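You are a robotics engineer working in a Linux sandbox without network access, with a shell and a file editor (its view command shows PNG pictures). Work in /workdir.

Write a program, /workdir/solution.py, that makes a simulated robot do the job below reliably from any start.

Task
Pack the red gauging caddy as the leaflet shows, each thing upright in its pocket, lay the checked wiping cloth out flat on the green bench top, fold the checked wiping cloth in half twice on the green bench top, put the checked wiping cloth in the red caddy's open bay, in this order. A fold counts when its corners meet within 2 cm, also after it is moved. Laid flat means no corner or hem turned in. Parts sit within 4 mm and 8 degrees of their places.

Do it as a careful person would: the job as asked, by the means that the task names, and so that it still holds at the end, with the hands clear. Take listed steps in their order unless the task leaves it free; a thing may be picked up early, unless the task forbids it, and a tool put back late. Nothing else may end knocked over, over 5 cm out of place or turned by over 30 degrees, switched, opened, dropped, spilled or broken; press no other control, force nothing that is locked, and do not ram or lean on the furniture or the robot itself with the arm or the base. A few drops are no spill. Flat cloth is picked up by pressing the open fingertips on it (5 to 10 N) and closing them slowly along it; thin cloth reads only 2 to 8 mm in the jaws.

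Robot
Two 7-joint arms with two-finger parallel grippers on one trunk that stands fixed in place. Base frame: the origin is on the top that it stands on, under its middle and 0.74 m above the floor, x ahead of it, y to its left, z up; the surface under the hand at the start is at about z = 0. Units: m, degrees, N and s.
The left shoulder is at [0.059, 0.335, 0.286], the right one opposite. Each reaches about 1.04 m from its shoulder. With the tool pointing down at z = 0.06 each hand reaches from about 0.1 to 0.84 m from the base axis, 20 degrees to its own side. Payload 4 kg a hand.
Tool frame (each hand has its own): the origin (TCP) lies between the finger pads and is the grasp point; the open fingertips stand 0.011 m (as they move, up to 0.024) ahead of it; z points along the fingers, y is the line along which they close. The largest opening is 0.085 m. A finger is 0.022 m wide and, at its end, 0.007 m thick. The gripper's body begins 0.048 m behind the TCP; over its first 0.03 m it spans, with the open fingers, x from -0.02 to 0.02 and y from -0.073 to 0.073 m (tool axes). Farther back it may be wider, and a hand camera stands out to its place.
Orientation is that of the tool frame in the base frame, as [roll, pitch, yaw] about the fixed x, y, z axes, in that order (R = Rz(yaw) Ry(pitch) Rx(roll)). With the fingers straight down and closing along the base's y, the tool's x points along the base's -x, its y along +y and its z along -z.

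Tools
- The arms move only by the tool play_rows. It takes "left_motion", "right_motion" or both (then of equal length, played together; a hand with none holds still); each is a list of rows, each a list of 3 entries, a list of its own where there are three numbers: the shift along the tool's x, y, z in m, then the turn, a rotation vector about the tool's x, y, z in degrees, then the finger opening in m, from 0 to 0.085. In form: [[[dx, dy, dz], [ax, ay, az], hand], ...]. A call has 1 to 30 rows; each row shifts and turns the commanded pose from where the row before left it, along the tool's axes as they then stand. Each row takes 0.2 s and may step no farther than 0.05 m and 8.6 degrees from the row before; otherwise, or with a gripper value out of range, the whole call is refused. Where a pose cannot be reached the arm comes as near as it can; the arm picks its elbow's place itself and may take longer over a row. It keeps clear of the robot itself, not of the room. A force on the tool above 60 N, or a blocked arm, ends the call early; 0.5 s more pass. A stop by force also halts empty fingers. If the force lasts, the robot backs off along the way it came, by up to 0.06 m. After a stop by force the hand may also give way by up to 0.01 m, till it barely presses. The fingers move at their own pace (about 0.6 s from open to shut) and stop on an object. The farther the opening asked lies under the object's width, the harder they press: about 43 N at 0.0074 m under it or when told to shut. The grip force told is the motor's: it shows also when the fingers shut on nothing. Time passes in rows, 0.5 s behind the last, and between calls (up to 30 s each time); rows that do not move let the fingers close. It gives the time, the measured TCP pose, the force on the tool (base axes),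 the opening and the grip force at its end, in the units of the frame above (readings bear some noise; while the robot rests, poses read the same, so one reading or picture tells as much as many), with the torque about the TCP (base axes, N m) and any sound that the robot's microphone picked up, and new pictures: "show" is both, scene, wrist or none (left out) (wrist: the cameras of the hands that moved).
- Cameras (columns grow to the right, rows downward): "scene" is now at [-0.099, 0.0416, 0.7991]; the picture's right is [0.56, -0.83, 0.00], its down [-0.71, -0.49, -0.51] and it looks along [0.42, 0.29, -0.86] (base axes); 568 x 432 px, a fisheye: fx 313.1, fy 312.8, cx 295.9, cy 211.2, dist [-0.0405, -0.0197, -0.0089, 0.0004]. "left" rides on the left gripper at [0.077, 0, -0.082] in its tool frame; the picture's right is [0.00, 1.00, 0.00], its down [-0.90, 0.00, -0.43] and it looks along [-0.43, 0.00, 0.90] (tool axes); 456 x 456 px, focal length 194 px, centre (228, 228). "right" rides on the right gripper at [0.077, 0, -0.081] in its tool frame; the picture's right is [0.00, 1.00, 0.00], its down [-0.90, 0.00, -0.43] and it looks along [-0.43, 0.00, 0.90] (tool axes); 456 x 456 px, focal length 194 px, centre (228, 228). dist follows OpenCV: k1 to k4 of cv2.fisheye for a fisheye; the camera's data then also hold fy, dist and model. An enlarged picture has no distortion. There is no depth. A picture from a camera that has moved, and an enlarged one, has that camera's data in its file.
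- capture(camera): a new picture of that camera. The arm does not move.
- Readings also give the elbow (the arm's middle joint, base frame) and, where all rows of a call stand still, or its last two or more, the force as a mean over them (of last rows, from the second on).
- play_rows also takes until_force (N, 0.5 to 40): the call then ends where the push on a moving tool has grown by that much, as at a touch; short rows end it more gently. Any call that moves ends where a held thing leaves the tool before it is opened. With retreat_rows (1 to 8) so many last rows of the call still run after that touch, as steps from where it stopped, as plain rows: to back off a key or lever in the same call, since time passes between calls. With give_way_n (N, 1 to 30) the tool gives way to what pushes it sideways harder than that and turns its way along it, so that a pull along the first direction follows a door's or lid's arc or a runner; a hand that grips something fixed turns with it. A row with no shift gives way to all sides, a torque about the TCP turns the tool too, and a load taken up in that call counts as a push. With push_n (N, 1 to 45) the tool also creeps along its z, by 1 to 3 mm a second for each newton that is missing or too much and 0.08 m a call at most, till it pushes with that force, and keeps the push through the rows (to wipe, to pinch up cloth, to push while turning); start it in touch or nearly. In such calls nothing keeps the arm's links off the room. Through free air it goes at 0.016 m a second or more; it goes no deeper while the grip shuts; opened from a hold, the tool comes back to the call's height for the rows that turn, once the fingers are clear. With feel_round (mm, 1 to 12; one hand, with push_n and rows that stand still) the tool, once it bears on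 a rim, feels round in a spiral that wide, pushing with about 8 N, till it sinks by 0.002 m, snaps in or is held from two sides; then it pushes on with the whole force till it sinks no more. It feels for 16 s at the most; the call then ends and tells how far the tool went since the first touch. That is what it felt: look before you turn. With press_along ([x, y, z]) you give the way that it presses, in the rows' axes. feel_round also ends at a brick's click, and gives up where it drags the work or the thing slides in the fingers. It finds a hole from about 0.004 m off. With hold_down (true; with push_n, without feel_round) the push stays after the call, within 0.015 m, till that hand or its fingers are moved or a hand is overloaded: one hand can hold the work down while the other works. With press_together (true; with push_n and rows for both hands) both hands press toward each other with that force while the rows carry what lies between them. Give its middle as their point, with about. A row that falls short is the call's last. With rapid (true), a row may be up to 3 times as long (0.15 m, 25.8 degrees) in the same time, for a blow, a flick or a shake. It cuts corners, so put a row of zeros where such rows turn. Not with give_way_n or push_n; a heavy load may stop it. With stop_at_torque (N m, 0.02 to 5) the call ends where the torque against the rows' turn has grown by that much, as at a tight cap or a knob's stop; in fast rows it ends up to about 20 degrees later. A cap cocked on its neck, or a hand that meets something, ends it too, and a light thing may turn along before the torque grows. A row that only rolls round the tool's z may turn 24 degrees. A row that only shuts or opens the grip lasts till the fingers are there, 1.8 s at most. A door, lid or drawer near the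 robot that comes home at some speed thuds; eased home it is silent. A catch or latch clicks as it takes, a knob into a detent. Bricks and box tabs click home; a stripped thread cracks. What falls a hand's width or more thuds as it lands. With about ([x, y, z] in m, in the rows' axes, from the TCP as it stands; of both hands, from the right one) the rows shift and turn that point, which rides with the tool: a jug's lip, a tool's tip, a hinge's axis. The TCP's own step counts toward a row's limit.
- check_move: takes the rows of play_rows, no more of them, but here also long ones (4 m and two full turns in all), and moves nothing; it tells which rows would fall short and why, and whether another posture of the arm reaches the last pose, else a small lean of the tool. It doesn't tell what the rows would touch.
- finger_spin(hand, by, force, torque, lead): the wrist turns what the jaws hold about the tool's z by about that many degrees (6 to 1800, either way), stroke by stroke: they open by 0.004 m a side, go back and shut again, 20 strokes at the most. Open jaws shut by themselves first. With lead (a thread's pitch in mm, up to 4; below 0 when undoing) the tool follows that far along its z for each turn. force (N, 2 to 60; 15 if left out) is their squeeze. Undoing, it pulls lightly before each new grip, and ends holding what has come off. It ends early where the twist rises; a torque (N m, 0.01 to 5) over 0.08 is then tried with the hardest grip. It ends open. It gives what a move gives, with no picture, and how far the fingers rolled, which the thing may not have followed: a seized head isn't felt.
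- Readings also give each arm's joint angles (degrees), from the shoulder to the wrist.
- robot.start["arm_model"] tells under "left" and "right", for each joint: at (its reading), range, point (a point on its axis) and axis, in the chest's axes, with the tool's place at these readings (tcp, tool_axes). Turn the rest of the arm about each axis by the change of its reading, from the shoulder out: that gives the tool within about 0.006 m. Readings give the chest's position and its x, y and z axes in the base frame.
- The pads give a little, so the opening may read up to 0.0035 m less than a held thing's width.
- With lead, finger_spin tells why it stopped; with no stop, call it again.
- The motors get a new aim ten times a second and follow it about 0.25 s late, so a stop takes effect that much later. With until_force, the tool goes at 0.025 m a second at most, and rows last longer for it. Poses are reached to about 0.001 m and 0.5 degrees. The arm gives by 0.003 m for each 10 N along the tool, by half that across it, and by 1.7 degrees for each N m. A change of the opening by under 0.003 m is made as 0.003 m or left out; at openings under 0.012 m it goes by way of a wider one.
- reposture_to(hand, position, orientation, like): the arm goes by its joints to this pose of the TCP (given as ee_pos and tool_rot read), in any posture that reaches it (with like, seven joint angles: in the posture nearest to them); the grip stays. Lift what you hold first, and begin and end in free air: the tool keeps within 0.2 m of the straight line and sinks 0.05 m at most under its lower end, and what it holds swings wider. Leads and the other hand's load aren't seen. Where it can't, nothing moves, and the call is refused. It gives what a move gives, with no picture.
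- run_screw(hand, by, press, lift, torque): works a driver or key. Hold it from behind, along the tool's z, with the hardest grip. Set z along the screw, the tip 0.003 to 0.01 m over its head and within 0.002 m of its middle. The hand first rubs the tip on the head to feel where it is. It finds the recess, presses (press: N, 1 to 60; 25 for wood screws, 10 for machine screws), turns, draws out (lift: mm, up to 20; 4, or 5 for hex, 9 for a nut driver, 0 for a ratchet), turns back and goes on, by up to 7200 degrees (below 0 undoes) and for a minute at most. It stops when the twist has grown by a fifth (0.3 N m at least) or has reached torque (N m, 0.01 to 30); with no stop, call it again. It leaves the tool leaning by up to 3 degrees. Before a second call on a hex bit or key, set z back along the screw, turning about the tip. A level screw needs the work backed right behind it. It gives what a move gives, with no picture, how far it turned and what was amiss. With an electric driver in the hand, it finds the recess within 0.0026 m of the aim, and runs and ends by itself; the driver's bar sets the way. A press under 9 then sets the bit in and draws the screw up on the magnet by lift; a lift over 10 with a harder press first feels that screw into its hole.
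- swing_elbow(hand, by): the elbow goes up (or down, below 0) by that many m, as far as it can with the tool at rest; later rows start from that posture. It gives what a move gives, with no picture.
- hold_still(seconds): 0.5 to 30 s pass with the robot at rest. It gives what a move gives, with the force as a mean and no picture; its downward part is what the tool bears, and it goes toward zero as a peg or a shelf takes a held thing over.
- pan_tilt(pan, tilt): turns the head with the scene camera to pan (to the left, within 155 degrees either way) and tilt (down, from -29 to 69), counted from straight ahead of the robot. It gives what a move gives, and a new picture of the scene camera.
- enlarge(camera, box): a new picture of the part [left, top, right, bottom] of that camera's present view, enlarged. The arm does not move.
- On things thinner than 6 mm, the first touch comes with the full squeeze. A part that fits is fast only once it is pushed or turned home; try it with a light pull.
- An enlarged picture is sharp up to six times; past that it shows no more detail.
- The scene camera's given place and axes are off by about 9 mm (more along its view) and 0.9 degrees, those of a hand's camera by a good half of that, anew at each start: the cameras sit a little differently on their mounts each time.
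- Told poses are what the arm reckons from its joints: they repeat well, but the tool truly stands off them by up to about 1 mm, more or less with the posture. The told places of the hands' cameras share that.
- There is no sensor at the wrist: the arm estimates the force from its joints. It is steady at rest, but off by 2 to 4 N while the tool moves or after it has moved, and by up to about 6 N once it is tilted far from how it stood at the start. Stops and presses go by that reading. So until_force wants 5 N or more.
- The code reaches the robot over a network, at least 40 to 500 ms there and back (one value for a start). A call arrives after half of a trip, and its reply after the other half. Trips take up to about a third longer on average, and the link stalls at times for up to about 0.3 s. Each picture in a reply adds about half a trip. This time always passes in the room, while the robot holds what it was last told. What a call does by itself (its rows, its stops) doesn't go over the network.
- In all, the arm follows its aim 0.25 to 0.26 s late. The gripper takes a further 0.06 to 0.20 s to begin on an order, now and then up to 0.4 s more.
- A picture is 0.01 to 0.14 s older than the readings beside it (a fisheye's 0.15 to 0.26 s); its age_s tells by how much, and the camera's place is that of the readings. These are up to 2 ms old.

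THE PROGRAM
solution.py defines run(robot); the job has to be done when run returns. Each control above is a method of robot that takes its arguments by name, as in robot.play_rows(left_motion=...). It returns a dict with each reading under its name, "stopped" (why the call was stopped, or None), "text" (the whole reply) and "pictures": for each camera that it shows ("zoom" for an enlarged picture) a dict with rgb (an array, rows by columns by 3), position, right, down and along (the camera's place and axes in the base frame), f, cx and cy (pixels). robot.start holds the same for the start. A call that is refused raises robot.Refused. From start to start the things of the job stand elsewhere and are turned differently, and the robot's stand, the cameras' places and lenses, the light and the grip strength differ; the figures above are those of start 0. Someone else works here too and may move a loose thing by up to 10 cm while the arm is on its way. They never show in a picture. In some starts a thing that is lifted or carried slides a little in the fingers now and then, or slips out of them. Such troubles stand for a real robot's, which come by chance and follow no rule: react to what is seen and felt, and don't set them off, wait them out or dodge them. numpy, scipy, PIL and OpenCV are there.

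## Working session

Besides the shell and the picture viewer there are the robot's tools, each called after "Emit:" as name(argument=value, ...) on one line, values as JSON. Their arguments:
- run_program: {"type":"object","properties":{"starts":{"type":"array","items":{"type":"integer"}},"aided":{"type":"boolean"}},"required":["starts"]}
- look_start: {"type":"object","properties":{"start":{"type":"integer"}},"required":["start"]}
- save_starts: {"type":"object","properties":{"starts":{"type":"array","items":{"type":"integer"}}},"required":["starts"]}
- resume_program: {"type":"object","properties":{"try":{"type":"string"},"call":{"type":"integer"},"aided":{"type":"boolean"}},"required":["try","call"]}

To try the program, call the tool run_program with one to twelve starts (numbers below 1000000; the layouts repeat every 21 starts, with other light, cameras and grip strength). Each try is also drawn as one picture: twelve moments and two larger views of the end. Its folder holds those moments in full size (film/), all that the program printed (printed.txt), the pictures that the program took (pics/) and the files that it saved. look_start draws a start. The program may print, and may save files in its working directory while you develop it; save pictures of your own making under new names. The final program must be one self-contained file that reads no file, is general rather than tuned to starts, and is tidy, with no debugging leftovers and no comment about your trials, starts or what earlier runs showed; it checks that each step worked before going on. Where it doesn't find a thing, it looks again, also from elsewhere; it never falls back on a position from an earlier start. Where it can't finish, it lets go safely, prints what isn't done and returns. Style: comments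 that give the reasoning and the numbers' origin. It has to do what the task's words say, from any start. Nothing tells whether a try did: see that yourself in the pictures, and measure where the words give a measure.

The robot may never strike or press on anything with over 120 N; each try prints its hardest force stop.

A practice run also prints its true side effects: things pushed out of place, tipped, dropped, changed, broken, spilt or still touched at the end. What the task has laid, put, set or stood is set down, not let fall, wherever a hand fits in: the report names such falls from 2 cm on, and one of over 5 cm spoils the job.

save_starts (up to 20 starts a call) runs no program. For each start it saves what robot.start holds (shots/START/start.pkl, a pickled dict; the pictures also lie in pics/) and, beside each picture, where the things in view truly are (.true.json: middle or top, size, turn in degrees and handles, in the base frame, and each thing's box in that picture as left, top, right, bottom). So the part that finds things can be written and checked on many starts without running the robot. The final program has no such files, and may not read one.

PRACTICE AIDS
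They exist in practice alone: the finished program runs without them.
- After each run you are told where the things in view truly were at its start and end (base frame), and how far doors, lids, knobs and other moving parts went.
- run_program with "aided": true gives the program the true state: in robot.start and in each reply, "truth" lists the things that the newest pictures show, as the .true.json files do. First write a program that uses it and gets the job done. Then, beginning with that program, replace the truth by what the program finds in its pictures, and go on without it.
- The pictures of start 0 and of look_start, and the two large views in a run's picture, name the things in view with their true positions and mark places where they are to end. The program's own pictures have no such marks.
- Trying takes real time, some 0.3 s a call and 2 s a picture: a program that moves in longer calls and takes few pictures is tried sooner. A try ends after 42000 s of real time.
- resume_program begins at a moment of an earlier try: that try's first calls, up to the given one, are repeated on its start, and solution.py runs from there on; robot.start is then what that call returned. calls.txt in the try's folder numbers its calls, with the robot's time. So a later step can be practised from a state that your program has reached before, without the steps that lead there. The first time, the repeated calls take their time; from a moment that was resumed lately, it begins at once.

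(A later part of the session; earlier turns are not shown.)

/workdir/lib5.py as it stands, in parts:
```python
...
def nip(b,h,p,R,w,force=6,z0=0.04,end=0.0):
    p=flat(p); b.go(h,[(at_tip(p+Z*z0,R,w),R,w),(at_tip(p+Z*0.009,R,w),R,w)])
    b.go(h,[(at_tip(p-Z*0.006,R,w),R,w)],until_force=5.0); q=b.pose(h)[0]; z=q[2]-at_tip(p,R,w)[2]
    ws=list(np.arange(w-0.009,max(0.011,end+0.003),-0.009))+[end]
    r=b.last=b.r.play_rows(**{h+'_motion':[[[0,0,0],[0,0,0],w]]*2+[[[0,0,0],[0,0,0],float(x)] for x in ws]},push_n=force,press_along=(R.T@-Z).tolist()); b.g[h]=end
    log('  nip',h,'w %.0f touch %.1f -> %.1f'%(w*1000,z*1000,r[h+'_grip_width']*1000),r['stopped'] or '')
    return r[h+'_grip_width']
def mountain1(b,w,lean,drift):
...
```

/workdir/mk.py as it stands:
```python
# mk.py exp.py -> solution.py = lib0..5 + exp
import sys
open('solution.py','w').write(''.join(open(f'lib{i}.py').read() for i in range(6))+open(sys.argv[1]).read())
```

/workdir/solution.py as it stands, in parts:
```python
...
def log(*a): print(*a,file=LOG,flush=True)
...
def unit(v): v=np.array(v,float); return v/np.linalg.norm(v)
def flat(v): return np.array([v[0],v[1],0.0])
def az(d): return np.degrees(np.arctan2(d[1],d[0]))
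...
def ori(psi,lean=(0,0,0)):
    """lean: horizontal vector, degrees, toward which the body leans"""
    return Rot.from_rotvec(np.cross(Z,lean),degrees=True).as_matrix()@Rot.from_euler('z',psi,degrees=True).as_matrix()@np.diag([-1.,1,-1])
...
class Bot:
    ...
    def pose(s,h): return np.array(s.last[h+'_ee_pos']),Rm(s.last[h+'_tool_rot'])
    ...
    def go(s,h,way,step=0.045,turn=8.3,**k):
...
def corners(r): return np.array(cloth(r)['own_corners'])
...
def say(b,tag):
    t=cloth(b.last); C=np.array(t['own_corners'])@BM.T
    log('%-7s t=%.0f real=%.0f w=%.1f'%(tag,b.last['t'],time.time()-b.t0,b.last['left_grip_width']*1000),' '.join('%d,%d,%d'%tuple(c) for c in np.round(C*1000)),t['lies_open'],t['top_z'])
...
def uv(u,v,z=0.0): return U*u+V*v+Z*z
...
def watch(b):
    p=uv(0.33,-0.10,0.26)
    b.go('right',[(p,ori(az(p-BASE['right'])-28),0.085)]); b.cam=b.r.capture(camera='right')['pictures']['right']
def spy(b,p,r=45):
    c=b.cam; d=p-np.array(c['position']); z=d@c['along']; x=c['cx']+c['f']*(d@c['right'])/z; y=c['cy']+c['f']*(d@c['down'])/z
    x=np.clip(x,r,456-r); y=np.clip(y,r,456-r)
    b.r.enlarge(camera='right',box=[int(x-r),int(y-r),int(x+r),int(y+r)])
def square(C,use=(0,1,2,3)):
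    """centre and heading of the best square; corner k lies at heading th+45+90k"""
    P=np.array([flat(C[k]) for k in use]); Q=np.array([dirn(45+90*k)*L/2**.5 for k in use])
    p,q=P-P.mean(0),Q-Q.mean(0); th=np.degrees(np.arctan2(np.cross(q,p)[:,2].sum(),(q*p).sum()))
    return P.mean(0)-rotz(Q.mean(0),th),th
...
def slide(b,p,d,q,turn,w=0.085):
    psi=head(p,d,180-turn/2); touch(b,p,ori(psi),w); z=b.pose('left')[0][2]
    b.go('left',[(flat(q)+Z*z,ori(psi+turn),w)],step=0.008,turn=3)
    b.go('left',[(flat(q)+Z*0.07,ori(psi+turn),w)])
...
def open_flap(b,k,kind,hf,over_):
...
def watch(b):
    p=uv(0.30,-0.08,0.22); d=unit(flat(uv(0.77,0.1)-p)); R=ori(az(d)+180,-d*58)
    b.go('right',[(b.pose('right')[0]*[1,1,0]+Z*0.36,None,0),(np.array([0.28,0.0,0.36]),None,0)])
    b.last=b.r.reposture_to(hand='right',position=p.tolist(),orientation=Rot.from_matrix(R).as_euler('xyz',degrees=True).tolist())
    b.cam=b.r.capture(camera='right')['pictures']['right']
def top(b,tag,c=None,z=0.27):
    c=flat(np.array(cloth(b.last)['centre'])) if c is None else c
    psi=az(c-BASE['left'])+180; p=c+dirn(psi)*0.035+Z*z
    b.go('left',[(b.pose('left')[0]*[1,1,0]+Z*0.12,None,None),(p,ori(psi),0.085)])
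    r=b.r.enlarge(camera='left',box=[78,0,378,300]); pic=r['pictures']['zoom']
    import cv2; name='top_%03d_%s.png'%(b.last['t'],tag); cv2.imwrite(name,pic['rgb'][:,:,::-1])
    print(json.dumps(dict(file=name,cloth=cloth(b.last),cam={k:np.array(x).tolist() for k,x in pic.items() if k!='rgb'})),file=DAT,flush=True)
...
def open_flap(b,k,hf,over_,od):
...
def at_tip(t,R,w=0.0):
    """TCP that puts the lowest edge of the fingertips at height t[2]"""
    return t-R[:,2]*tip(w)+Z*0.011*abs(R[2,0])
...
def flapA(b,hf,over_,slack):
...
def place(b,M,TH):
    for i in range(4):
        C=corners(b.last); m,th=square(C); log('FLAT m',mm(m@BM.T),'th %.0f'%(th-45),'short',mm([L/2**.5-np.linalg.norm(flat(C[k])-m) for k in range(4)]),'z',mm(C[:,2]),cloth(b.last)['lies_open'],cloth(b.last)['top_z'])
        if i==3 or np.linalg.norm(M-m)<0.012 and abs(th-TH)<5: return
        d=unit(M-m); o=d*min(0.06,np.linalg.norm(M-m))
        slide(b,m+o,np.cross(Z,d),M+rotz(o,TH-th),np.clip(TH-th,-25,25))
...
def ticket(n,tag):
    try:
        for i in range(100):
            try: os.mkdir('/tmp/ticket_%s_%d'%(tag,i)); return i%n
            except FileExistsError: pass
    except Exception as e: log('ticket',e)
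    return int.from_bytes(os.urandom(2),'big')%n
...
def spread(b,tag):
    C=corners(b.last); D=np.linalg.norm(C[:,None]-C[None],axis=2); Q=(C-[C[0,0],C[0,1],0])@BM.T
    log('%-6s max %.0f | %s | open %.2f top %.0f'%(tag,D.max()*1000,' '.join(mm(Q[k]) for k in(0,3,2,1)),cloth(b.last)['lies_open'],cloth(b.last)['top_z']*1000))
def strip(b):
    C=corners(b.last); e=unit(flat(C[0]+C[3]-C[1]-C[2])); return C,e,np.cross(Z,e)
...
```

View /tmp/a.png

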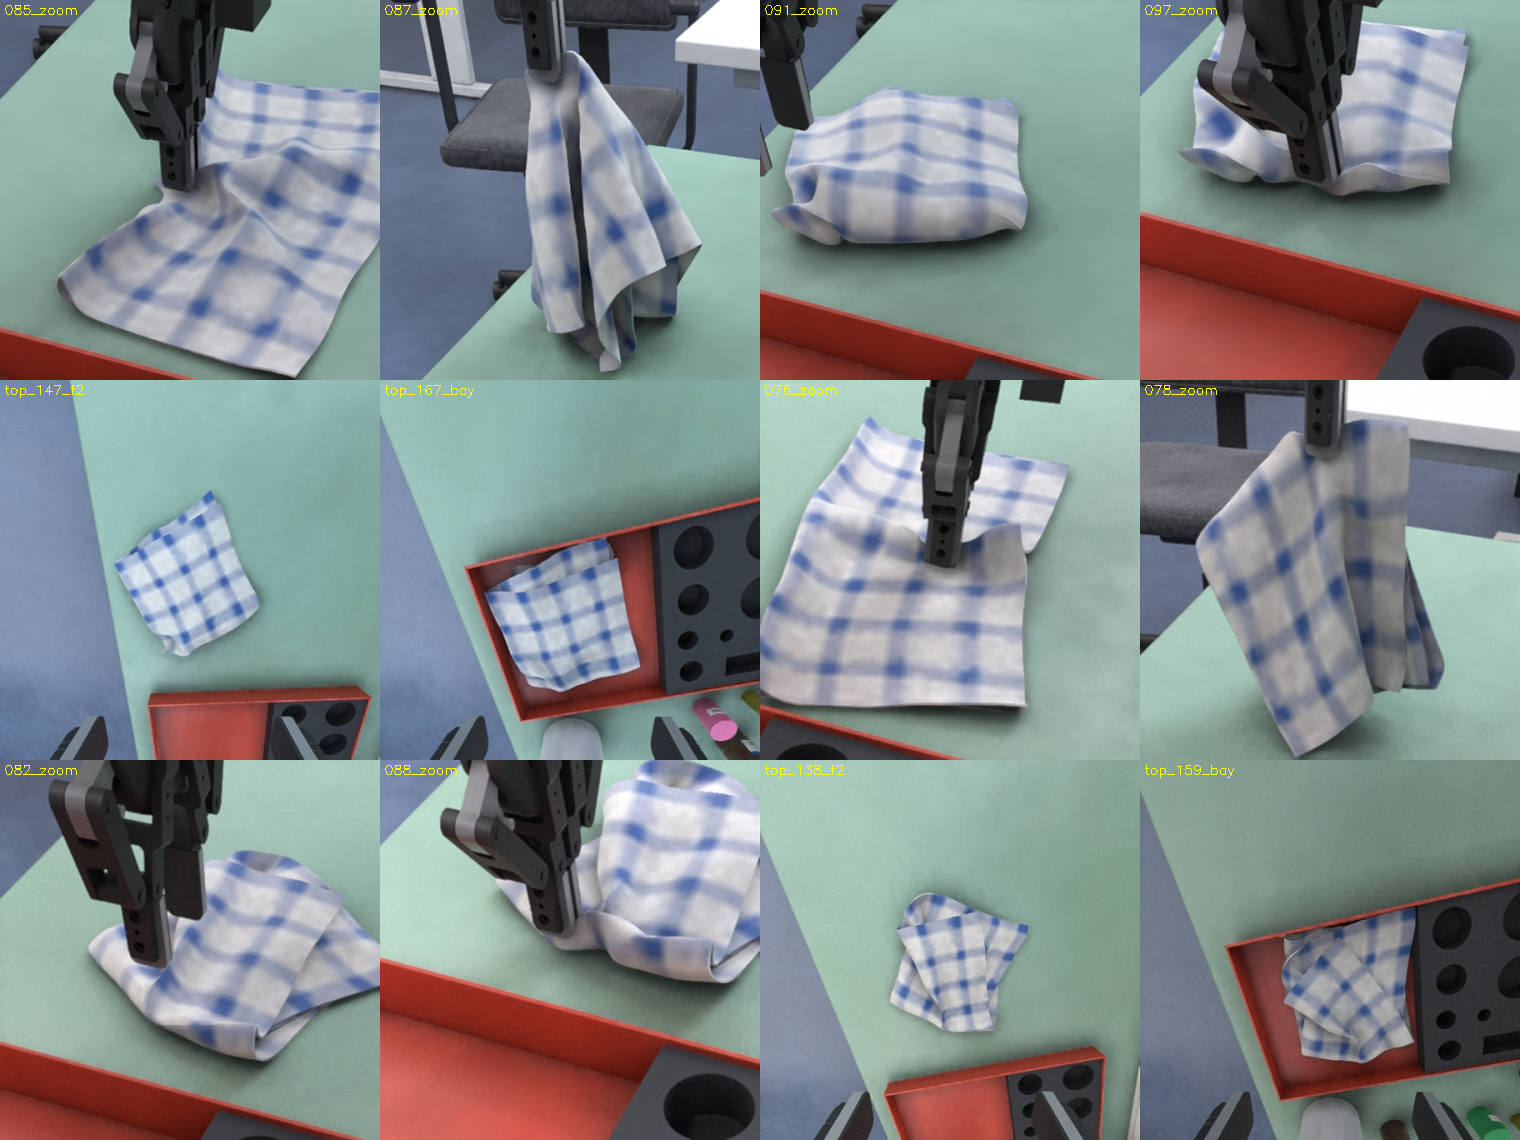

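```bash
cd /workdir
python - <<'E'
import json,glob,numpy as np
for f in sorted(glob.glob('runs/015_*/data.jsonl')):
    for l in open(f):
        j=json.loads(l)
        if j['file'].endswith(('flat.png','flap2.png')):
            C=np.array(j['cloth']['own_corners'])*1000; d=lambda a,b:np.linalg.norm(C[a]-C[b])
            print(f[5:16],j['file'][8:13],'edges %.0f %.0f %.0f %.0f diag02 %.0f diag13 %.0f'%(d(0,1),d(1,2),d(2,3),d(3,0),d(0,2),d(1,3)),'z',C[:,2])
print(j['cloth'])
E
```

```text
015_start0/ flap2 edges 201 314 309 250 diag02 278 diag13 437 z [ 2.  1. 15.  1.]
015_start0/ flat. edges 313 315 308 315 diag02 447 diag13 437 z [10.  1. 15.  1.]
015_start1/ flap2 edges 202 316 317 252 diag02 281 diag13 442 z [2. 1. 1. 1.]
015_start1/ flat. edges 309 317 316 314 diag02 450 diag13 437 z [12.  1.  1.  1.]
015_start10 flap2 edges 203 315 318 252 diag02 284 diag13 441 z [2. 1. 5. 1.]
015_start10 flat. edges 305 313 316 313 diag02 446 diag13 436 z [15.  1.  6.  1.]
015_start11 flap2 edges 203 311 312 248 diag02 279 diag13 437 z [2. 1. 1. 1.]
015_start11 flat. edges 303 313 310 312 diag02 443 diag13 432 z [15.  1.  1.  1.]
015_start12 flap2 edges 202 316 319 252 diag02 283 diag13 441 z [2. 1. 1. 1.]
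015_start12 flat. edges 305 317 317 313 diag02 447 diag13 438 z [16.  1.  1.  1.]
015_start2/ flap2 edges 201 314 314 252 diag02 281 diag13 439 z [ 2.  1. 12.  1.]
015_start2/ flat. edges 308 318 312 314 diag02 446 diag13 439 z [15.  1. 12.  1.]
015_start4/ flap2 edges 201 312 316 249 diag02 282 diag13 436 z [ 3.  1. 11.  1.]
015_start4/ flat. edges 315 316 314 317 diag02 453 diag13 439 z [10.  1. 10.  1.]
015_start5/ flap2 edges 202 314 312 249 diag02 278 diag13 438 z [ 2.  1. 15.  1.]
015_start5/ flat. edges 267 315 310 303 diag02 426 diag13 417 z [22.  1. 13.  1.]
015_start6/ flap2 edges 203 316 310 251 diag02 276 diag13 441 z [ 2.  1. 14.  1.]
015_start6/ flat. edges 307 315 307 315 diag02 444 diag13 434 z [14.  1. 14.  1.]
015_start7/ flap2 edges 201 311 316 250 diag02 282 diag13 437 z [ 2.  1. 10.  1.]
015_start7/ flat. edges 306 317 316 314 diag02 447 diag13 438 z [15.  1. 10.  1.]
015_start8/ flap2 edges 203 314 309 251 diag02 277 diag13 441 z [ 2.  1. 17.  1.]
015_start8/ flat. edges 308 319 310 314 diag02 443 diag13 441 z [15.  1. 15.  1.]
015_start9/ flap2 edges 201 298 313 249 diag02 279 diag13 432 z [3. 1. 3. 1.]
015_start9/ flat. edges 314 312 316 316 diag02 452 diag13 438 z [9. 1. 1. 1.]
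{'name': 'checked wiping cloth', 'centre': [0.209, 0.44, 0.015], 'corners': [[0.236, 0.35, 0.014], [0.293, 0.498, 0.065], [0.207, 0.551, 0.024], [0.131, 0.402, 0.026]], 'top_z': 0.065, 'own_corners': [[0.293, 0.498, 0.065], [0.253, 0.404, 0.01], [0.273, 0.483, 0.011], [0.289, 0.488, 0.05]], 'lies_open': 0.27}
```

```bash
cd /workdir
cat >> lib5.py <<'E'
PATHS=[[(0,.24),(.03,.20),(.09,.17),(.17,.11),(.25,.05),(.30,.012)],
       [(0,.24),(.01,.20),(.05,.16),(.12,.09),(.20,.025),(.22,.012),(.30,.012)],
       [(0,.24),(.02,.2),(.06,.15),(.12,.08),(.27,.07),(.30,.012)]]
def tipat(t,R): return (at_tip(t,R),R,0)
def lay(b,p0,dv,R,k,tag,side=0.0):
    c=np.cross(Z,dv)
    b.go('left',[tipat(p0+dv*s+c*side*s+Z*z,R) for s,z in PATHS[k]],step=0.02); spread(b,tag+' P%d'%k)
    return p0+(dv+c*side)*PATHS[k][-1][0]
def rehang(b,q,p0,R):
    b.go('left',[tipat(q+(p0-q)*0.25+Z*0.12,R),tipat(q+(p0-q)*0.6+Z*0.22,R),tipat(p0+Z*0.26,R),tipat(p0+Z*0.25,R)],step=0.03); spread(b,'hang')
def cone(b,a,w,tau,ks):
    C,e,d=strip(b); R=ori(az(e)-90); p=flat(C.mean(0))+d*a; nip(b,'left',p,R,w,8); spy(b,p,45)
    p0=uv(0.80,-0.05); R1=ori(az(-U),-U*tau)
    b.go('left',[tipat(p+Z*0.08-d*0.01,R),tipat(p+Z*0.17-d*0.04,ori(az(e)-90,-d*tau*0.6)),tipat(p+Z*0.26-d*0.07,ori(az(e)-90,-d*tau)),tipat(p0+Z*0.26,R1),tipat(p0+Z*0.25,R1)],step=0.025)
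    spread(b,'hang'); spy(b,p0+Z*0.13,60)
    q=lay(b,p0,V,R1,ks[0],'L1'); spy(b,q-V*0.1,50); rehang(b,q,p0,R1)
    q=lay(b,p0,V,R1,ks[1],'L2')
    t=b.pose('left')[0]; b.go('left',[(t,R1,0.03),(t,R1,0.03),(t-R1[:,2]*0.07,R1,0.03)],step=0.02); spread(b,'F2'); top(b,'f2'); spy(b,q-V*0.1,50)
    return q,p0
def cone2(b,q,p0,off,w,k):
    R=ori(az(-U)); nip(b,'left',q+V*off,R,w,6,z0=0.05); spy(b,q,35); spread(b,'held'); rehang(b,q,p0,R); spy(b,p0+Z*0.13,60)
    q=lay(b,p0,V,R,k,'L3'); spy(b,q-V*0.1,50); rehang(b,q,p0,R)
    Y=unit(U+V); R=ori(180); c=uv(0.455,0.146)
    b.go('left',[tipat(uv(0.6,0.1,0.30),ori(200)),tipat(c-Y*0.11+Z*0.30,R)],step=0.03); spread(b,'over')
    b.go('left',[tipat(c+Y*s+Z*z,R) for s,z in[(-.11,.24),(-.09,.205),(-.03,.16),(.04,.09),(.085,.04),(.098,.016)]],step=0.015); spread(b,'down')
    t=b.pose('left')[0]; b.go('left',[(t,R,0.025),(t,R,0.025),(t+Z*0.07,R,0.025)],step=0.02); spread(b,'BAY'); top(b,'bay',uv(0.50,0.146),0.22)
E
cat > e9.py <<'E'
def run(robot):
    global top,L
    L=0.316; T=top; top=lambda *a,**k:None
    b=Bot(robot); v=ticket(12,'e9'); log('VARIANT',v); say(b,'start'); watch(b); b.Rspy=b.pose('right')[1]
    C=corners(b.last); m,th=square(C,(1,3))
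    slide(b,m,flat(C[3]-C[1]),uv(0.80,0.09),np.clip(1.3*(45+10-th),-35,15))
    flapA(b,0.65,0.03,0.006); open_flap(b,0,0.8,0.01,0.5)
    place(b,uv(0.76,0.085),55)
    mountain1(b,0.038,40,0); top=T
    a,tau=[(.142,45),(.142,20),(.125,35),(.11,22)][v%4]; log('a',a,'tau',tau)
    q,p0=cone(b,a,0.04,tau,[(0,1),(1,2),(2,0)][v//4])
    cone2(b,q,p0,[0.0,-0.008][v%2],0.045,v%3)
E
python mk.py e9.py && python -c "import ast;ast.parse(open('solution.py').read())"
```

```text
(no output)
```

Emit:
run_program(starts=[0,1,2,4,6,7,8,9,11,12,13,14], aided=true)

```text
start 0: the program ran to its end; ended at 175 s after 82 calls; force stops 0; side effects: none; picture: runs/016_start0/film.png
truly, at the start (base frame, m): dip bottle middle [0.298, 0.128, 0.048], turned -137.0 degrees; dip bottle middle [0.243, 0.079, 0.048], turned -117.0 degrees; dip tape middle [0.052, 0.214, 0.032], turned -108.0 degrees; water paste tub middle [0.218, -0.088, 0.026], turned 87.0 degrees; fuel paste tub middle [0.141, 0.153, 0.029], turned -145.0 degrees; dip weight middle [0.173, 0.233, 0.044], turned -79.0 degrees; safety torch middle [0.194, 0.035, 0.048], turned 150.0 degrees; cased thermometer middle [0.117, -0.018, 0.072], turned -135.0 degrees; checked wiping cloth middle [0.543, 0.629, 0.004], its own corners [[0.499, 0.669, 0.002], [0.331, 0.567, 0.014], [0.634, 0.62, 0.002], [0.751, 0.679, 0.001]], 69% lying open; green bench top top [0.403, 0.304, 0.0], turned -135.0 degrees; red caddy's open bay top [0.218, 0.425, 0.004], turned -135.0 degrees; leaflet middle [0.519, 0.106, 0.133], turned -142.0 degrees; gauging caddy middle [0.269, 0.375, 0.019], turned -135.0 degrees
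truly, at the end (base frame, m): dip bottle middle [0.298, 0.128, 0.048], turned -137.0 degrees; dip bottle middle [0.243, 0.079, 0.048], turned -117.0 degrees; dip tape middle [0.052, 0.214, 0.032], turned -108.0 degrees; water paste tub middle [0.218, -0.088, 0.026], turned 87.0 degrees; fuel paste tub middle [0.141, 0.153, 0.029], turned -145.0 degrees; dip weight middle [0.173, 0.233, 0.044], turned -79.0 degrees; safety torch middle [0.194, 0.035, 0.048], turned 150.0 degrees; cased thermometer middle [0.117, -0.018, 0.072], turned -135.0 degrees; checked wiping cloth middle [0.228, 0.427, 0.023], its own corners [[0.289, 0.298, 0.036], [0.254, 0.352, 0.005], [0.181, 0.392, 0.005], [0.145, 0.4, 0.005]], 24% lying open; green bench top top [0.403, 0.304, 0.0], turned -135.0 degrees; red caddy's open bay top [0.218, 0.425, 0.004], turned -135.0 degrees; gauging caddy middle [0.269, 0.375, 0.019], turned -135.0 degrees; leaflet middle [0.519, 0.106, 0.133], turned -142.0 degrees

start 1: the program ran to its end; ended at 194 s after 74 calls; force stops 0; side effects: none; picture: runs/016_start1/film.png
truly, at the start (base frame, m): dip bottle middle [0.311, 0.118, 0.048], turned -59.0 degrees; dip bottle middle [0.179, -0.044, 0.048], turned -111.0 degrees; dip tape middle [0.153, 0.183, 0.032], turned 154.0 degrees; water paste tub middle [0.243, 0.081, 0.026], turned 42.0 degrees; fuel paste tub middle [0.04, 0.237, 0.029], turned -153.0 degrees; dip weight middle [0.225, 0.148, 0.044], turned -175.0 degrees; safety torch middle [0.179, 0.099, 0.048], turned 155.0 degrees; cased thermometer middle [0.117, -0.018, 0.072], turned -135.0 degrees; checked wiping cloth middle [0.512, 0.63, 0.004], its own corners [[0.464, 0.663, 0.002], [0.312, 0.537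, 0.014], [0.604, 0.635, 0.002], [0.711, 0.711, 0.001]], 69% lying open; green bench top top [0.403, 0.304, 0.0], turned -135.0 degrees; red caddy's open bay top [0.218, 0.425, 0.004], turned -135.0 degrees; leaflet middle [0.533, 0.13, 0.133], turned -134.0 degrees; gauging caddy middle [0.269, 0.375, 0.019], turned -135.0 degrees
truly, at the end (base frame, m): dip bottle middle [0.311, 0.118, 0.048], turned -59.0 degrees; dip bottle middle [0.179, -0.044, 0.048], turned -111.0 degrees; dip tape middle [0.153, 0.183, 0.032], turned 154.0 degrees; water paste tub middle [0.243, 0.081, 0.026], turned 42.0 degrees; fuel paste tub middle [0.04, 0.237, 0.029], turned -153.0 degrees; dip weight middle [0.225, 0.148, 0.044], turned -175.0 degrees; safety torch middle [0.179, 0.099, 0.048], turned 155.0 degrees; cased thermometer middle [0.117, -0.018, 0.072], turned -135.0 degrees; checked wiping cloth middle [0.223, 0.449, 0.018], its own corners [[0.214, 0.337, 0.017], [0.326, 0.334, 0.044], [0.144, 0.386, 0.014], [0.139, 0.4, 0.02]], 30% lying open; green bench top top [0.403, 0.304, 0.0], turned -135.0 degrees; red caddy's open bay top [0.218, 0.425, 0.004], turned -135.0 degrees; gauging caddy middle [0.269, 0.375, 0.019], turned -135.0 degrees; leaflet middle [0.533, 0.13, 0.133], turned -134.0 degrees

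start 2: the program ran to its end; ended at 212 s after 95 calls; force stops 0; side effects: none; picture: runs/016_start2/film.png
truly, at the start (base frame, m): dip bottle middle [0.305, 0.135, 0.048], turned -130.0 degrees; dip bottle middle [0.101, 0.233, 0.048], turned -79.0 degrees; dip tape middle [0.121, 0.073, 0.032], turned 85.0 degrees; water paste tub middle [0.2, 0.139, 0.026], turned 61.0 degrees; fuel paste tub middle [0.194, 0.004, 0.029], turned -86.0 degrees; dip weight middle [0.23, 0.082, 0.044], turned 33.0 degrees; safety torch middle [0.261, -0.026, 0.048], turned 18.0 degrees; cased thermometer middle [0.117, -0.018, 0.072], turned -135.0 degrees; checked wiping cloth middle [0.519, 0.596, 0.004], its own corners [[0.47, 0.629, 0.002], [0.317, 0.506, 0.014], [0.61, 0.599, 0.002], [0.719, 0.673, 0.001]], 69% lying open; green bench top top [0.403, 0.304, 0.0], turned -135.0 degrees; red caddy's open bay top [0.218, 0.425, 0.004], turned -135.0 degrees; leaflet middle [0.489, 0.114, 0.133], turned -136.0 degrees; gauging caddy middle [0.269, 0.375, 0.019], turned -135.0 degrees
truly, at the end (base frame, m): dip bottle middle [0.305, 0.135, 0.048], turned -130.0 degrees; dip bottle middle [0.101, 0.233, 0.048], turned -79.0 degrees; dip tape middle [0.121, 0.073, 0.032], turned 85.0 degrees; water paste tub middle [0.2, 0.139, 0.026], turned 61.0 degrees; fuel paste tub middle [0.194, 0.004, 0.029], turned -86.0 degrees; dip weight middle [0.23, 0.082, 0.044], turned 33.0 degrees; safety torch middle [0.261, -0.026, 0.048], turned 18.0 degrees; cased thermometer middle [0.117, -0.018, 0.072], turned -135.0 degrees; checked wiping cloth middle [0.508, 0.566, 0.004], its own corners [[0.635, 0.665, 0.001], [0.432, 0.422, 0.001], [0.461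, 0.4, 0.001], [0.663, 0.643, 0.005]], 48% lying open; green bench top top [0.403, 0.304, 0.0], turned -135.0 degrees; red caddy's open bay top [0.218, 0.425, 0.004], turned -135.0 degrees; gauging caddy middle [0.269, 0.375, 0.019], turned -135.0 degrees; leaflet middle [0.489, 0.114, 0.133], turned -136.0 degrees

start 4: the program ran to its end; ended at 178 s after 74 calls; force stops 0; side effects: none; picture: runs/016_start4/film.png
truly, at the start (base frame, m): dip bottle middle [0.115, 0.092, 0.048], turned 76.0 degrees; dip bottle middle [0.188, 0.162, 0.048], turned 27.0 degrees; dip tape middle [-0.004, 0.152, 0.032], turned -93.0 degrees; water paste tub middle [0.192, -0.087, 0.026], turned 45.0 degrees; fuel paste tub middle [0.182, 0.045, 0.029], turned -81.0 degrees; dip weight middle [0.28, 0.075, 0.044], turned 96.0 degrees; safety torch middle [0.114, 0.245, 0.048], turned 115.0 degrees; cased thermometer middle [0.117, -0.018, 0.072], turned -135.0 degrees; checked wiping cloth middle [0.536, 0.587, 0.004], its own corners [[0.488, 0.621, 0.002], [0.333, 0.5, 0.014], [0.628, 0.589, 0.002], [0.737, 0.661, 0.001]], 70% lying open; green bench top top [0.403, 0.304, 0.0], turned -135.0 degrees; red caddy's open bay top [0.218, 0.425, 0.004], turned -135.0 degrees; leaflet middle [0.548, 0.133, 0.133], turned -139.0 degrees; gauging caddy middle [0.269, 0.375, 0.019], turned -135.0 degrees
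truly, at the end (base frame, m): dip bottle middle [0.115, 0.092, 0.048], turned 76.0 degrees; dip bottle middle [0.188, 0.162, 0.048], turned 27.0 degrees; dip tape middle [-0.004, 0.152, 0.032], turned -93.0 degrees; water paste tub middle [0.192, -0.087, 0.026], turned 45.0 degrees; fuel paste tub middle [0.182, 0.045, 0.029], turned -81.0 degrees; dip weight middle [0.28, 0.075, 0.044], turned 96.0 degrees; safety torch middle [0.114, 0.245, 0.048], turned 115.0 degrees; cased thermometer middle [0.117, -0.018, 0.072], turned -135.0 degrees; checked wiping cloth middle [0.227, 0.449, 0.018], its own corners [[0.302, 0.376, 0.052], [0.259, 0.373, 0.005], [0.154, 0.378, 0.005], [0.164, 0.38, 0.017]], 24% lying open; green bench top top [0.403, 0.304, 0.0], turned -135.0 degrees; red caddy's open bay top [0.218, 0.425, 0.004], turned -135.0 degrees; gauging caddy middle [0.269, 0.375, 0.019], turned -135.0 degrees; leaflet middle [0.548, 0.133, 0.133], turned -139.0 degrees

start 6: the program ran to its end; ended at 190 s after 82 calls; force stops 0; side effects: none; picture: runs/016_start6/film.png
truly, at the start (base frame, m): dip bottle middle [0.204, 0.124, 0.048], turned 69.0 degrees; dip bottle middle [0.159, 0.046, 0.048], turned 145.0 degrees; dip tape middle [0.285, 0.028, 0.032], turned -54.0 degrees; water paste tub middle [0.351, -0.095, 0.026], turned 108.0 degrees; fuel paste tub middle [0.225, 0.205, 0.029], turned 98.0 degrees; dip weight middle [0.274, 0.163, 0.044], turned 10.0 degrees; safety torch middle [0.1, 0.141, 0.048], turned 146.0 degrees; cased thermometer middle [0.117, -0.018, 0.072], turned -135.0 degrees; checked wiping cloth middle [0.489, 0.629, 0.004], its own corners [[0.451, 0.673, 0.002], [0.271, 0.594, 0.014], [0.578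, 0.61, 0.002], [0.702, 0.651, 0.001]], 69% lying open; green bench top top [0.403, 0.304, 0.0], turned -135.0 degrees; red caddy's open bay top [0.218, 0.425, 0.004], turned -135.0 degrees; leaflet middle [0.533, 0.155, 0.133], turned -134.0 degrees; gauging caddy middle [0.269, 0.375, 0.019], turned -135.0 degrees
truly, at the end (base frame, m): dip bottle middle [0.204, 0.124, 0.048], turned 69.0 degrees; dip bottle middle [0.159, 0.046, 0.048], turned 145.0 degrees; dip tape middle [0.285, 0.028, 0.032], turned -54.0 degrees; fuel paste tub middle [0.225, 0.205, 0.029], turned 98.0 degrees; dip weight middle [0.274, 0.163, 0.044], turned 10.0 degrees; safety torch middle [0.1, 0.141, 0.048], turned 146.0 degrees; cased thermometer middle [0.117, -0.018, 0.072], turned -135.0 degrees; checked wiping cloth middle [0.253, 0.452, 0.019], its own corners [[0.302, 0.371, 0.032], [0.288, 0.358, 0.032], [0.283, 0.357, 0.033], [0.287, 0.382, 0.043]], 18% lying open; green bench top top [0.403, 0.304, 0.0], turned -135.0 degrees; red caddy's open bay top [0.218, 0.425, 0.004], turned -135.0 degrees; gauging caddy middle [0.269, 0.375, 0.019], turned -135.0 degrees; leaflet middle [0.533, 0.155, 0.133], turned -134.0 degrees

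start 7: the program ran to its end; ended at 186 s after 74 calls; force stops 0; side effects: none; picture: runs/016_start7/film.png
truly, at the start (base frame, m): dip bottle middle [0.259, -0.035, 0.048], turned -109.0 degrees; dip bottle middle [0.255, 0.146, 0.048], turned -64.0 degrees; dip tape middle [0.148, 0.112, 0.032], turned 62.0 degrees; water paste tub middle [0.146, 0.254, 0.026], turned 67.0 degrees; fuel paste tub middle [0.168, -0.101, 0.029], turned 146.0 degrees; dip weight middle [0.194, 0.207, 0.044], turned -14.0 degrees; safety torch middle [0.089, 0.192, 0.048], turned 79.0 degrees; cased thermometer middle [0.117, -0.018, 0.072], turned -135.0 degrees; checked wiping cloth middle [0.55, 0.611, 0.004], its own corners [[0.509, 0.653, 0.002], [0.335, 0.559, 0.014], [0.64, 0.598, 0.002], [0.76, 0.651, 0.001]], 70% lying open; green bench top top [0.403, 0.304, 0.0], turned -135.0 degrees; red caddy's open bay top [0.218, 0.425, 0.004], turned -135.0 degrees; leaflet middle [0.484, 0.115, 0.133], turned -130.0 degrees; gauging caddy middle [0.269, 0.375, 0.019], turned -135.0 degrees
truly, at the end (base frame, m): dip bottle middle [0.259, -0.035, 0.048], turned -109.0 degrees; dip bottle middle [0.255, 0.146, 0.048], turned -64.0 degrees; dip tape middle [0.148, 0.112, 0.032], turned 62.0 degrees; water paste tub middle [0.146, 0.254, 0.026], turned 67.0 degrees; fuel paste tub middle [0.168, -0.101, 0.029], turned 146.0 degrees; dip weight middle [0.194, 0.207, 0.044], turned -14.0 degrees; safety torch middle [0.089, 0.192, 0.048], turned 79.0 degrees; cased thermometer middle [0.117, -0.018, 0.072], turned -135.0 degrees; checked wiping cloth middle [0.229, 0.458, 0.022], its own corners [[0.284, 0.409, 0.005], [0.283, 0.406, 0.007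], [0.259, 0.374, 0.013], [0.154, 0.36, 0.005]], 22% lying open; green bench top top [0.403, 0.304, 0.0], turned -135.0 degrees; red caddy's open bay top [0.218, 0.425, 0.004], turned -135.0 degrees; gauging caddy middle [0.269, 0.375, 0.019], turned -135.0 degrees; leaflet middle [0.484, 0.115, 0.133], turned -130.0 degrees

start 8: the program ran to its end; ended at 186 s after 74 calls; force stops 0; side effects: none; picture: runs/016_start8/film.png
truly, at the start (base frame, m): dip bottle middle [0.221, -0.088, 0.048], turned 107.0 degrees; dip bottle middle [0.236, 0.177, 0.048], turned -45.0 degrees; dip tape middle [0.093, 0.098, 0.032], turned -76.0 degrees; water paste tub middle [0.053, 0.197, 0.026], turned 164.0 degrees; fuel paste tub middle [0.167, 0.083, 0.029], turned 156.0 degrees; dip weight middle [0.187, 0.143, 0.044], turned -135.0 degrees; safety torch middle [0.299, 0.118, 0.048], turned 141.0 degrees; cased thermometer middle [0.117, -0.018, 0.072], turned -135.0 degrees; checked wiping cloth middle [0.547, 0.611, 0.004], its own corners [[0.497, 0.641, 0.002], [0.351, 0.508, 0.014], [0.639, 0.62, 0.002], [0.742, 0.7, 0.001]], 70% lying open; green bench top top [0.403, 0.304, 0.0], turned -135.0 degrees; red caddy's open bay top [0.218, 0.425, 0.004], turned -135.0 degrees; leaflet middle [0.462, 0.079, 0.133], turned -138.0 degrees; gauging caddy middle [0.269, 0.375, 0.019], turned -135.0 degrees
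truly, at the end (base frame, m): dip bottle middle [0.221, -0.088, 0.048], turned 107.0 degrees; dip bottle middle [0.236, 0.177, 0.048], turned -45.0 degrees; dip tape middle [0.093, 0.098, 0.032], turned -76.0 degrees; water paste tub middle [0.053, 0.197, 0.026], turned 164.0 degrees; fuel paste tub middle [0.167, 0.083, 0.029], turned 156.0 degrees; dip weight middle [0.187, 0.143, 0.044], turned -135.0 degrees; safety torch middle [0.299, 0.118, 0.048], turned 141.0 degrees; cased thermometer middle [0.117, -0.018, 0.072], turned -135.0 degrees; checked wiping cloth middle [0.237, 0.456, 0.017], its own corners [[0.288, 0.359, 0.011], [0.308, 0.377, 0.005], [0.157, 0.362, 0.007], [0.238, 0.373, 0.014]], 29% lying open; green bench top top [0.403, 0.304, 0.0], turned -135.0 degrees; red caddy's open bay top [0.218, 0.425, 0.004], turned -135.0 degrees; leaflet middle [0.462, 0.079, 0.133], turned -138.0 degrees; gauging caddy middle [0.269, 0.375, 0.019], turned -135.0 degrees

start 9: the program ran to its end; ended at 188 s after 79 calls; force stops 0; side effects: none; picture: runs/016_start9/film.png
truly, at the start (base frame, m): dip bottle middle [0.007, 0.202, 0.048], turned -155.0 degrees; dip bottle middle [0.208, -0.056, 0.048], turned -107.0 degrees; dip tape middle [0.125, 0.231, 0.032], turned -72.0 degrees; water paste tub middle [0.319, 0.081, 0.026], turned 177.0 degrees; fuel paste tub middle [0.17, 0.057, 0.029], turned 134.0 degrees; dip weight middle [0.199, 0.149, 0.044], turned -12.0 degrees; safety torch middle [0.236, 0.208, 0.048], turned -141.0 degrees; cased thermometer middle [0.117, -0.018, 0.072], turned -135.0 degrees; checked wiping cloth middle [0.549, 0.588, 0.004], its own corners [[0.504, 0.626, 0.002], [0.34, 0.516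, 0.014], [0.641, 0.584, 0.002], [0.755, 0.648, 0.001]], 69% lying open; green bench top top [0.403, 0.304, 0.0], turned -135.0 degrees; leaflet middle [0.598, 0.18, 0.133], turned -131.0 degrees; gauging caddy middle [0.269, 0.375, 0.019], turned -135.0 degrees
truly, at the end (base frame, m): dip bottle middle [0.007, 0.202, 0.048], turned -155.0 degrees; dip bottle middle [0.208, -0.056, 0.048], turned -107.0 degrees; dip tape middle [0.125, 0.231, 0.032], turned -72.0 degrees; water paste tub middle [0.319, 0.081, 0.026], turned 177.0 degrees; fuel paste tub middle [0.17, 0.057, 0.029], turned 134.0 degrees; dip weight middle [0.199, 0.149, 0.044], turned -12.0 degrees; safety torch middle [0.236, 0.208, 0.048], turned -141.0 degrees; cased thermometer middle [0.117, -0.018, 0.072], turned -135.0 degrees; checked wiping cloth middle [0.206, 0.449, 0.018], its own corners [[0.239, 0.372, 0.005], [0.222, 0.342, 0.01], [0.202, 0.38, 0.005], [0.224, 0.35, 0.013]], 25% lying open; green bench top top [0.403, 0.304, 0.0], turned -135.0 degrees; red caddy's open bay top [0.218, 0.425, 0.004], turned -135.0 degrees; gauging caddy middle [0.269, 0.375, 0.019], turned -135.0 degrees; leaflet middle [0.598, 0.18, 0.133], turned -131.0 degrees

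start 11: the program ran to its end; ended at 191 s after 82 calls; force stops 0; side effects: none; picture: runs/016_start11/film.png
truly, at the start (base frame, m): dip bottle middle [0.293, 0.136, 0.048], turned 113.0 degrees; dip bottle middle [0.033, 0.1, 0.048], turned -54.0 degrees; dip tape middle [0.269, 0.01, 0.032], turned 86.0 degrees; water paste tub middle [0.119, 0.221, 0.026], turned -74.0 degrees; fuel paste tub middle [0.194, 0.11, 0.029], turned 120.0 degrees; dip weight middle [0.218, 0.171, 0.044], turned 165.0 degrees; safety torch middle [0.227, -0.073, 0.048], turned 21.0 degrees; cased thermometer middle [0.117, -0.018, 0.072], turned -135.0 degrees; checked wiping cloth middle [0.553, 0.616, 0.004], its own corners [[0.51, 0.656, 0.002], [0.341, 0.554, 0.014], [0.644, 0.607, 0.002], [0.761, 0.666, 0.001]], 69% lying open; green bench top top [0.403, 0.304, 0.0], turned -135.0 degrees; red caddy's open bay top [0.218, 0.425, 0.004], turned -135.0 degrees; leaflet middle [0.563, 0.16, 0.133], turned -132.0 degrees; gauging caddy middle [0.269, 0.375, 0.019], turned -135.0 degrees
truly, at the end (base frame, m): dip bottle middle [0.293, 0.136, 0.048], turned 113.0 degrees; dip bottle middle [0.033, 0.1, 0.048], turned -54.0 degrees; dip tape middle [0.269, 0.01, 0.032], turned 86.0 degrees; water paste tub middle [0.119, 0.221, 0.026], turned -74.0 degrees; fuel paste tub middle [0.194, 0.11, 0.029], turned 120.0 degrees; dip weight middle [0.218, 0.171, 0.044], turned 165.0 degrees; safety torch middle [0.227, -0.073, 0.048], turned 21.0 degrees; cased thermometer middle [0.117, -0.018, 0.072], turned -135.0 degrees; checked wiping cloth middle [0.24, 0.452, 0.019], its own corners [[0.305, 0.35, 0.038], [0.272, 0.341, 0.009], [0.231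, 0.358, 0.011], [0.175, 0.373, 0.007]], 27% lying open; green bench top top [0.403, 0.304, 0.0], turned -135.0 degrees; red caddy's open bay top [0.218, 0.425, 0.004], turned -135.0 degrees; gauging caddy middle [0.269, 0.375, 0.019], turned -135.0 degrees; leaflet middle [0.563, 0.16, 0.133], turned -132.0 degrees

start 12: the program ran to its end; ended at 219 s after 82 calls; force stops 0; side effects: none; picture: runs/016_start12/film.png
truly, at the start (base frame, m): dip bottle middle [0.404, -0.063, 0.048], turned 123.0 degrees; dip bottle middle [0.175, 0.047, 0.048], turned -69.0 degrees; dip tape middle [0.319, 0.089, 0.032], turned -109.0 degrees; water paste tub middle [0.264, -0.077, 0.026], turned 173.0 degrees; fuel paste tub middle [0.094, 0.24, 0.029], turned -76.0 degrees; dip weight middle [0.136, 0.152, 0.044], turned -63.0 degrees; safety torch middle [0.227, 0.179, 0.048], turned 124.0 degrees; cased thermometer middle [0.117, -0.018, 0.072], turned -135.0 degrees; checked wiping cloth middle [0.521, 0.656, 0.004], its own corners [[0.482, 0.7, 0.002], [0.303, 0.618, 0.014], [0.61, 0.639, 0.002], [0.733, 0.682, 0.001]], 69% lying open; green bench top top [0.403, 0.304, 0.0], turned -135.0 degrees; red caddy's open bay top [0.218, 0.425, 0.004], turned -135.0 degrees; leaflet middle [0.553, 0.225, 0.133], turned -133.0 degrees; gauging caddy middle [0.269, 0.375, 0.019], turned -135.0 degrees
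truly, at the end (base frame, m): dip bottle middle [0.175, 0.047, 0.048], turned -69.0 degrees; dip tape middle [0.319, 0.089, 0.032], turned -109.0 degrees; water paste tub middle [0.264, -0.077, 0.026], turned 173.0 degrees; fuel paste tub middle [0.094, 0.24, 0.029], turned -76.0 degrees; dip weight middle [0.136, 0.152, 0.044], turned -63.0 degrees; safety torch middle [0.227, 0.179, 0.048], turned 124.0 degrees; cased thermometer middle [0.117, -0.018, 0.072], turned -135.0 degrees; checked wiping cloth middle [0.223, 0.44, 0.018], its own corners [[0.294, 0.333, 0.035], [0.248, 0.348, 0.005], [0.22, 0.368, 0.005], [0.181, 0.341, 0.009]], 29% lying open; green bench top top [0.403, 0.304, 0.0], turned -135.0 degrees; red caddy's open bay top [0.218, 0.425, 0.004], turned -135.0 degrees; gauging caddy middle [0.269, 0.375, 0.019], turned -135.0 degrees; leaflet middle [0.553, 0.225, 0.133], turned -133.0 degrees

start 13: the program ran to its end; ended at 186 s after 82 calls; force stops 0; side effects: none; picture: runs/016_start13/film.png
truly, at the start (base frame, m): dip bottle middle [0.343, -0.045, 0.048], turned 13.0 degrees; dip bottle middle [0.17, 0.125, 0.048], turned 94.0 degrees; dip tape middle [0.158, 0.255, 0.032], turned 46.0 degrees; water paste tub middle [0.269, 0.145, 0.026], turned -164.0 degrees; fuel paste tub middle [0.109, 0.199, 0.029], turned -40.0 degrees; dip weight middle [0.272, 0.014, 0.044], turned -14.0 degrees; safety torch middle [0.233, 0.207, 0.048], turned -128.0 degrees; cased thermometer middle [0.117, -0.018, 0.072], turned -135.0 degrees; checked wiping cloth middle [0.525, 0.609, 0.004], its own corners [[0.493, 0.657, 0.002], [0.304, 0.601, 0.014], [0.611, 0.578, 0.002], [0.739, 0.605, 0.001]], 69% lying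 open; green bench top top [0.403, 0.304, 0.0], turned -135.0 degrees; red caddy's open bay top [0.218, 0.425, 0.004], turned -135.0 degrees; leaflet middle [0.563, 0.187, 0.133], turned -125.0 degrees; gauging caddy middle [0.269, 0.375, 0.019], turned -135.0 degrees
truly, at the end (base frame, m): dip bottle middle [0.343, -0.045, 0.048], turned 13.0 degrees; dip bottle middle [0.17, 0.125, 0.048], turned 94.0 degrees; dip tape middle [0.158, 0.255, 0.032], turned 46.0 degrees; water paste tub middle [0.269, 0.145, 0.026], turned -164.0 degrees; fuel paste tub middle [0.109, 0.199, 0.029], turned -40.0 degrees; dip weight middle [0.272, 0.014, 0.044], turned -14.0 degrees; safety torch middle [0.233, 0.207, 0.048], turned -128.0 degrees; cased thermometer middle [0.117, -0.018, 0.072], turned -135.0 degrees; checked wiping cloth middle [0.223, 0.455, 0.02], its own corners [[0.283, 0.371, 0.005], [0.247, 0.37, 0.008], [0.209, 0.374, 0.006], [0.231, 0.355, 0.006]], 26% lying open; green bench top top [0.403, 0.304, 0.0], turned -135.0 degrees; red caddy's open bay top [0.218, 0.425, 0.004], turned -135.0 degrees; gauging caddy middle [0.269, 0.375, 0.019], turned -135.0 degrees; leaflet middle [0.563, 0.187, 0.133], turned -125.0 degrees

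start 14: the program ran to its end; ended at 172 s after 78 calls; force stops 0; side effects: none; picture: runs/016_start14/film.png
truly, at the start (base frame, m): dip bottle middle [0.239, 0.181, 0.048], turned -25.0 degrees; dip bottle middle [0.107, 0.249, 0.048], turned -29.0 degrees; dip tape middle [0.019, 0.093, 0.032], turned -107.0 degrees; water paste tub middle [0.205, 0.087, 0.026], turned -116.0 degrees; fuel paste tub middle [0.031, 0.182, 0.029], turned -144.0 degrees; dip weight middle [0.282, 0.131, 0.044], turned -162.0 degrees; safety torch middle [0.266, -0.054, 0.048], turned 46.0 degrees; cased thermometer middle [0.117, -0.018, 0.072], turned -135.0 degrees; checked wiping cloth middle [0.525, 0.646, 0.004], its own corners [[0.478, 0.68, 0.002], [0.321, 0.561, 0.014], [0.617, 0.647, 0.002], [0.727, 0.718, 0.001]], 69% lying open; green bench top top [0.403, 0.304, 0.0], turned -135.0 degrees; red caddy's open bay top [0.218, 0.425, 0.004], turned -135.0 degrees; leaflet middle [0.593, 0.222, 0.133], turned -128.0 degrees; gauging caddy middle [0.269, 0.375, 0.019], turned -135.0 degrees
truly, at the end (base frame, m): dip bottle middle [0.239, 0.181, 0.048], turned -25.0 degrees; dip bottle middle [0.107, 0.249, 0.048], turned -29.0 degrees; dip tape middle [0.019, 0.093, 0.032], turned -107.0 degrees; water paste tub middle [0.205, 0.087, 0.026], turned -116.0 degrees; fuel paste tub middle [0.031, 0.182, 0.029], turned -144.0 degrees; dip weight middle [0.282, 0.131, 0.044], turned -162.0 degrees; safety torch middle [0.266, -0.054, 0.048], turned 46.0 degrees; cased thermometer middle [0.117, -0.018, 0.072], turned -135.0 degrees; checked wiping cloth middle [0.209, 0.458, 0.015], its own corners [[0.241, 0.357, 0.005], [0.227, 0.37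, 0.005], [0.165, 0.379, 0.005], [0.158, 0.359, 0.016]], 26% lying open; green bench top top [0.403, 0.304, 0.0], turned -135.0 degrees; red caddy's open bay top [0.218, 0.425, 0.004], turned -135.0 degrees; gauging caddy middle [0.269, 0.375, 0.019], turned -135.0 degrees; leaflet middle [0.593, 0.222, 0.133], turned -128.0 degrees
```

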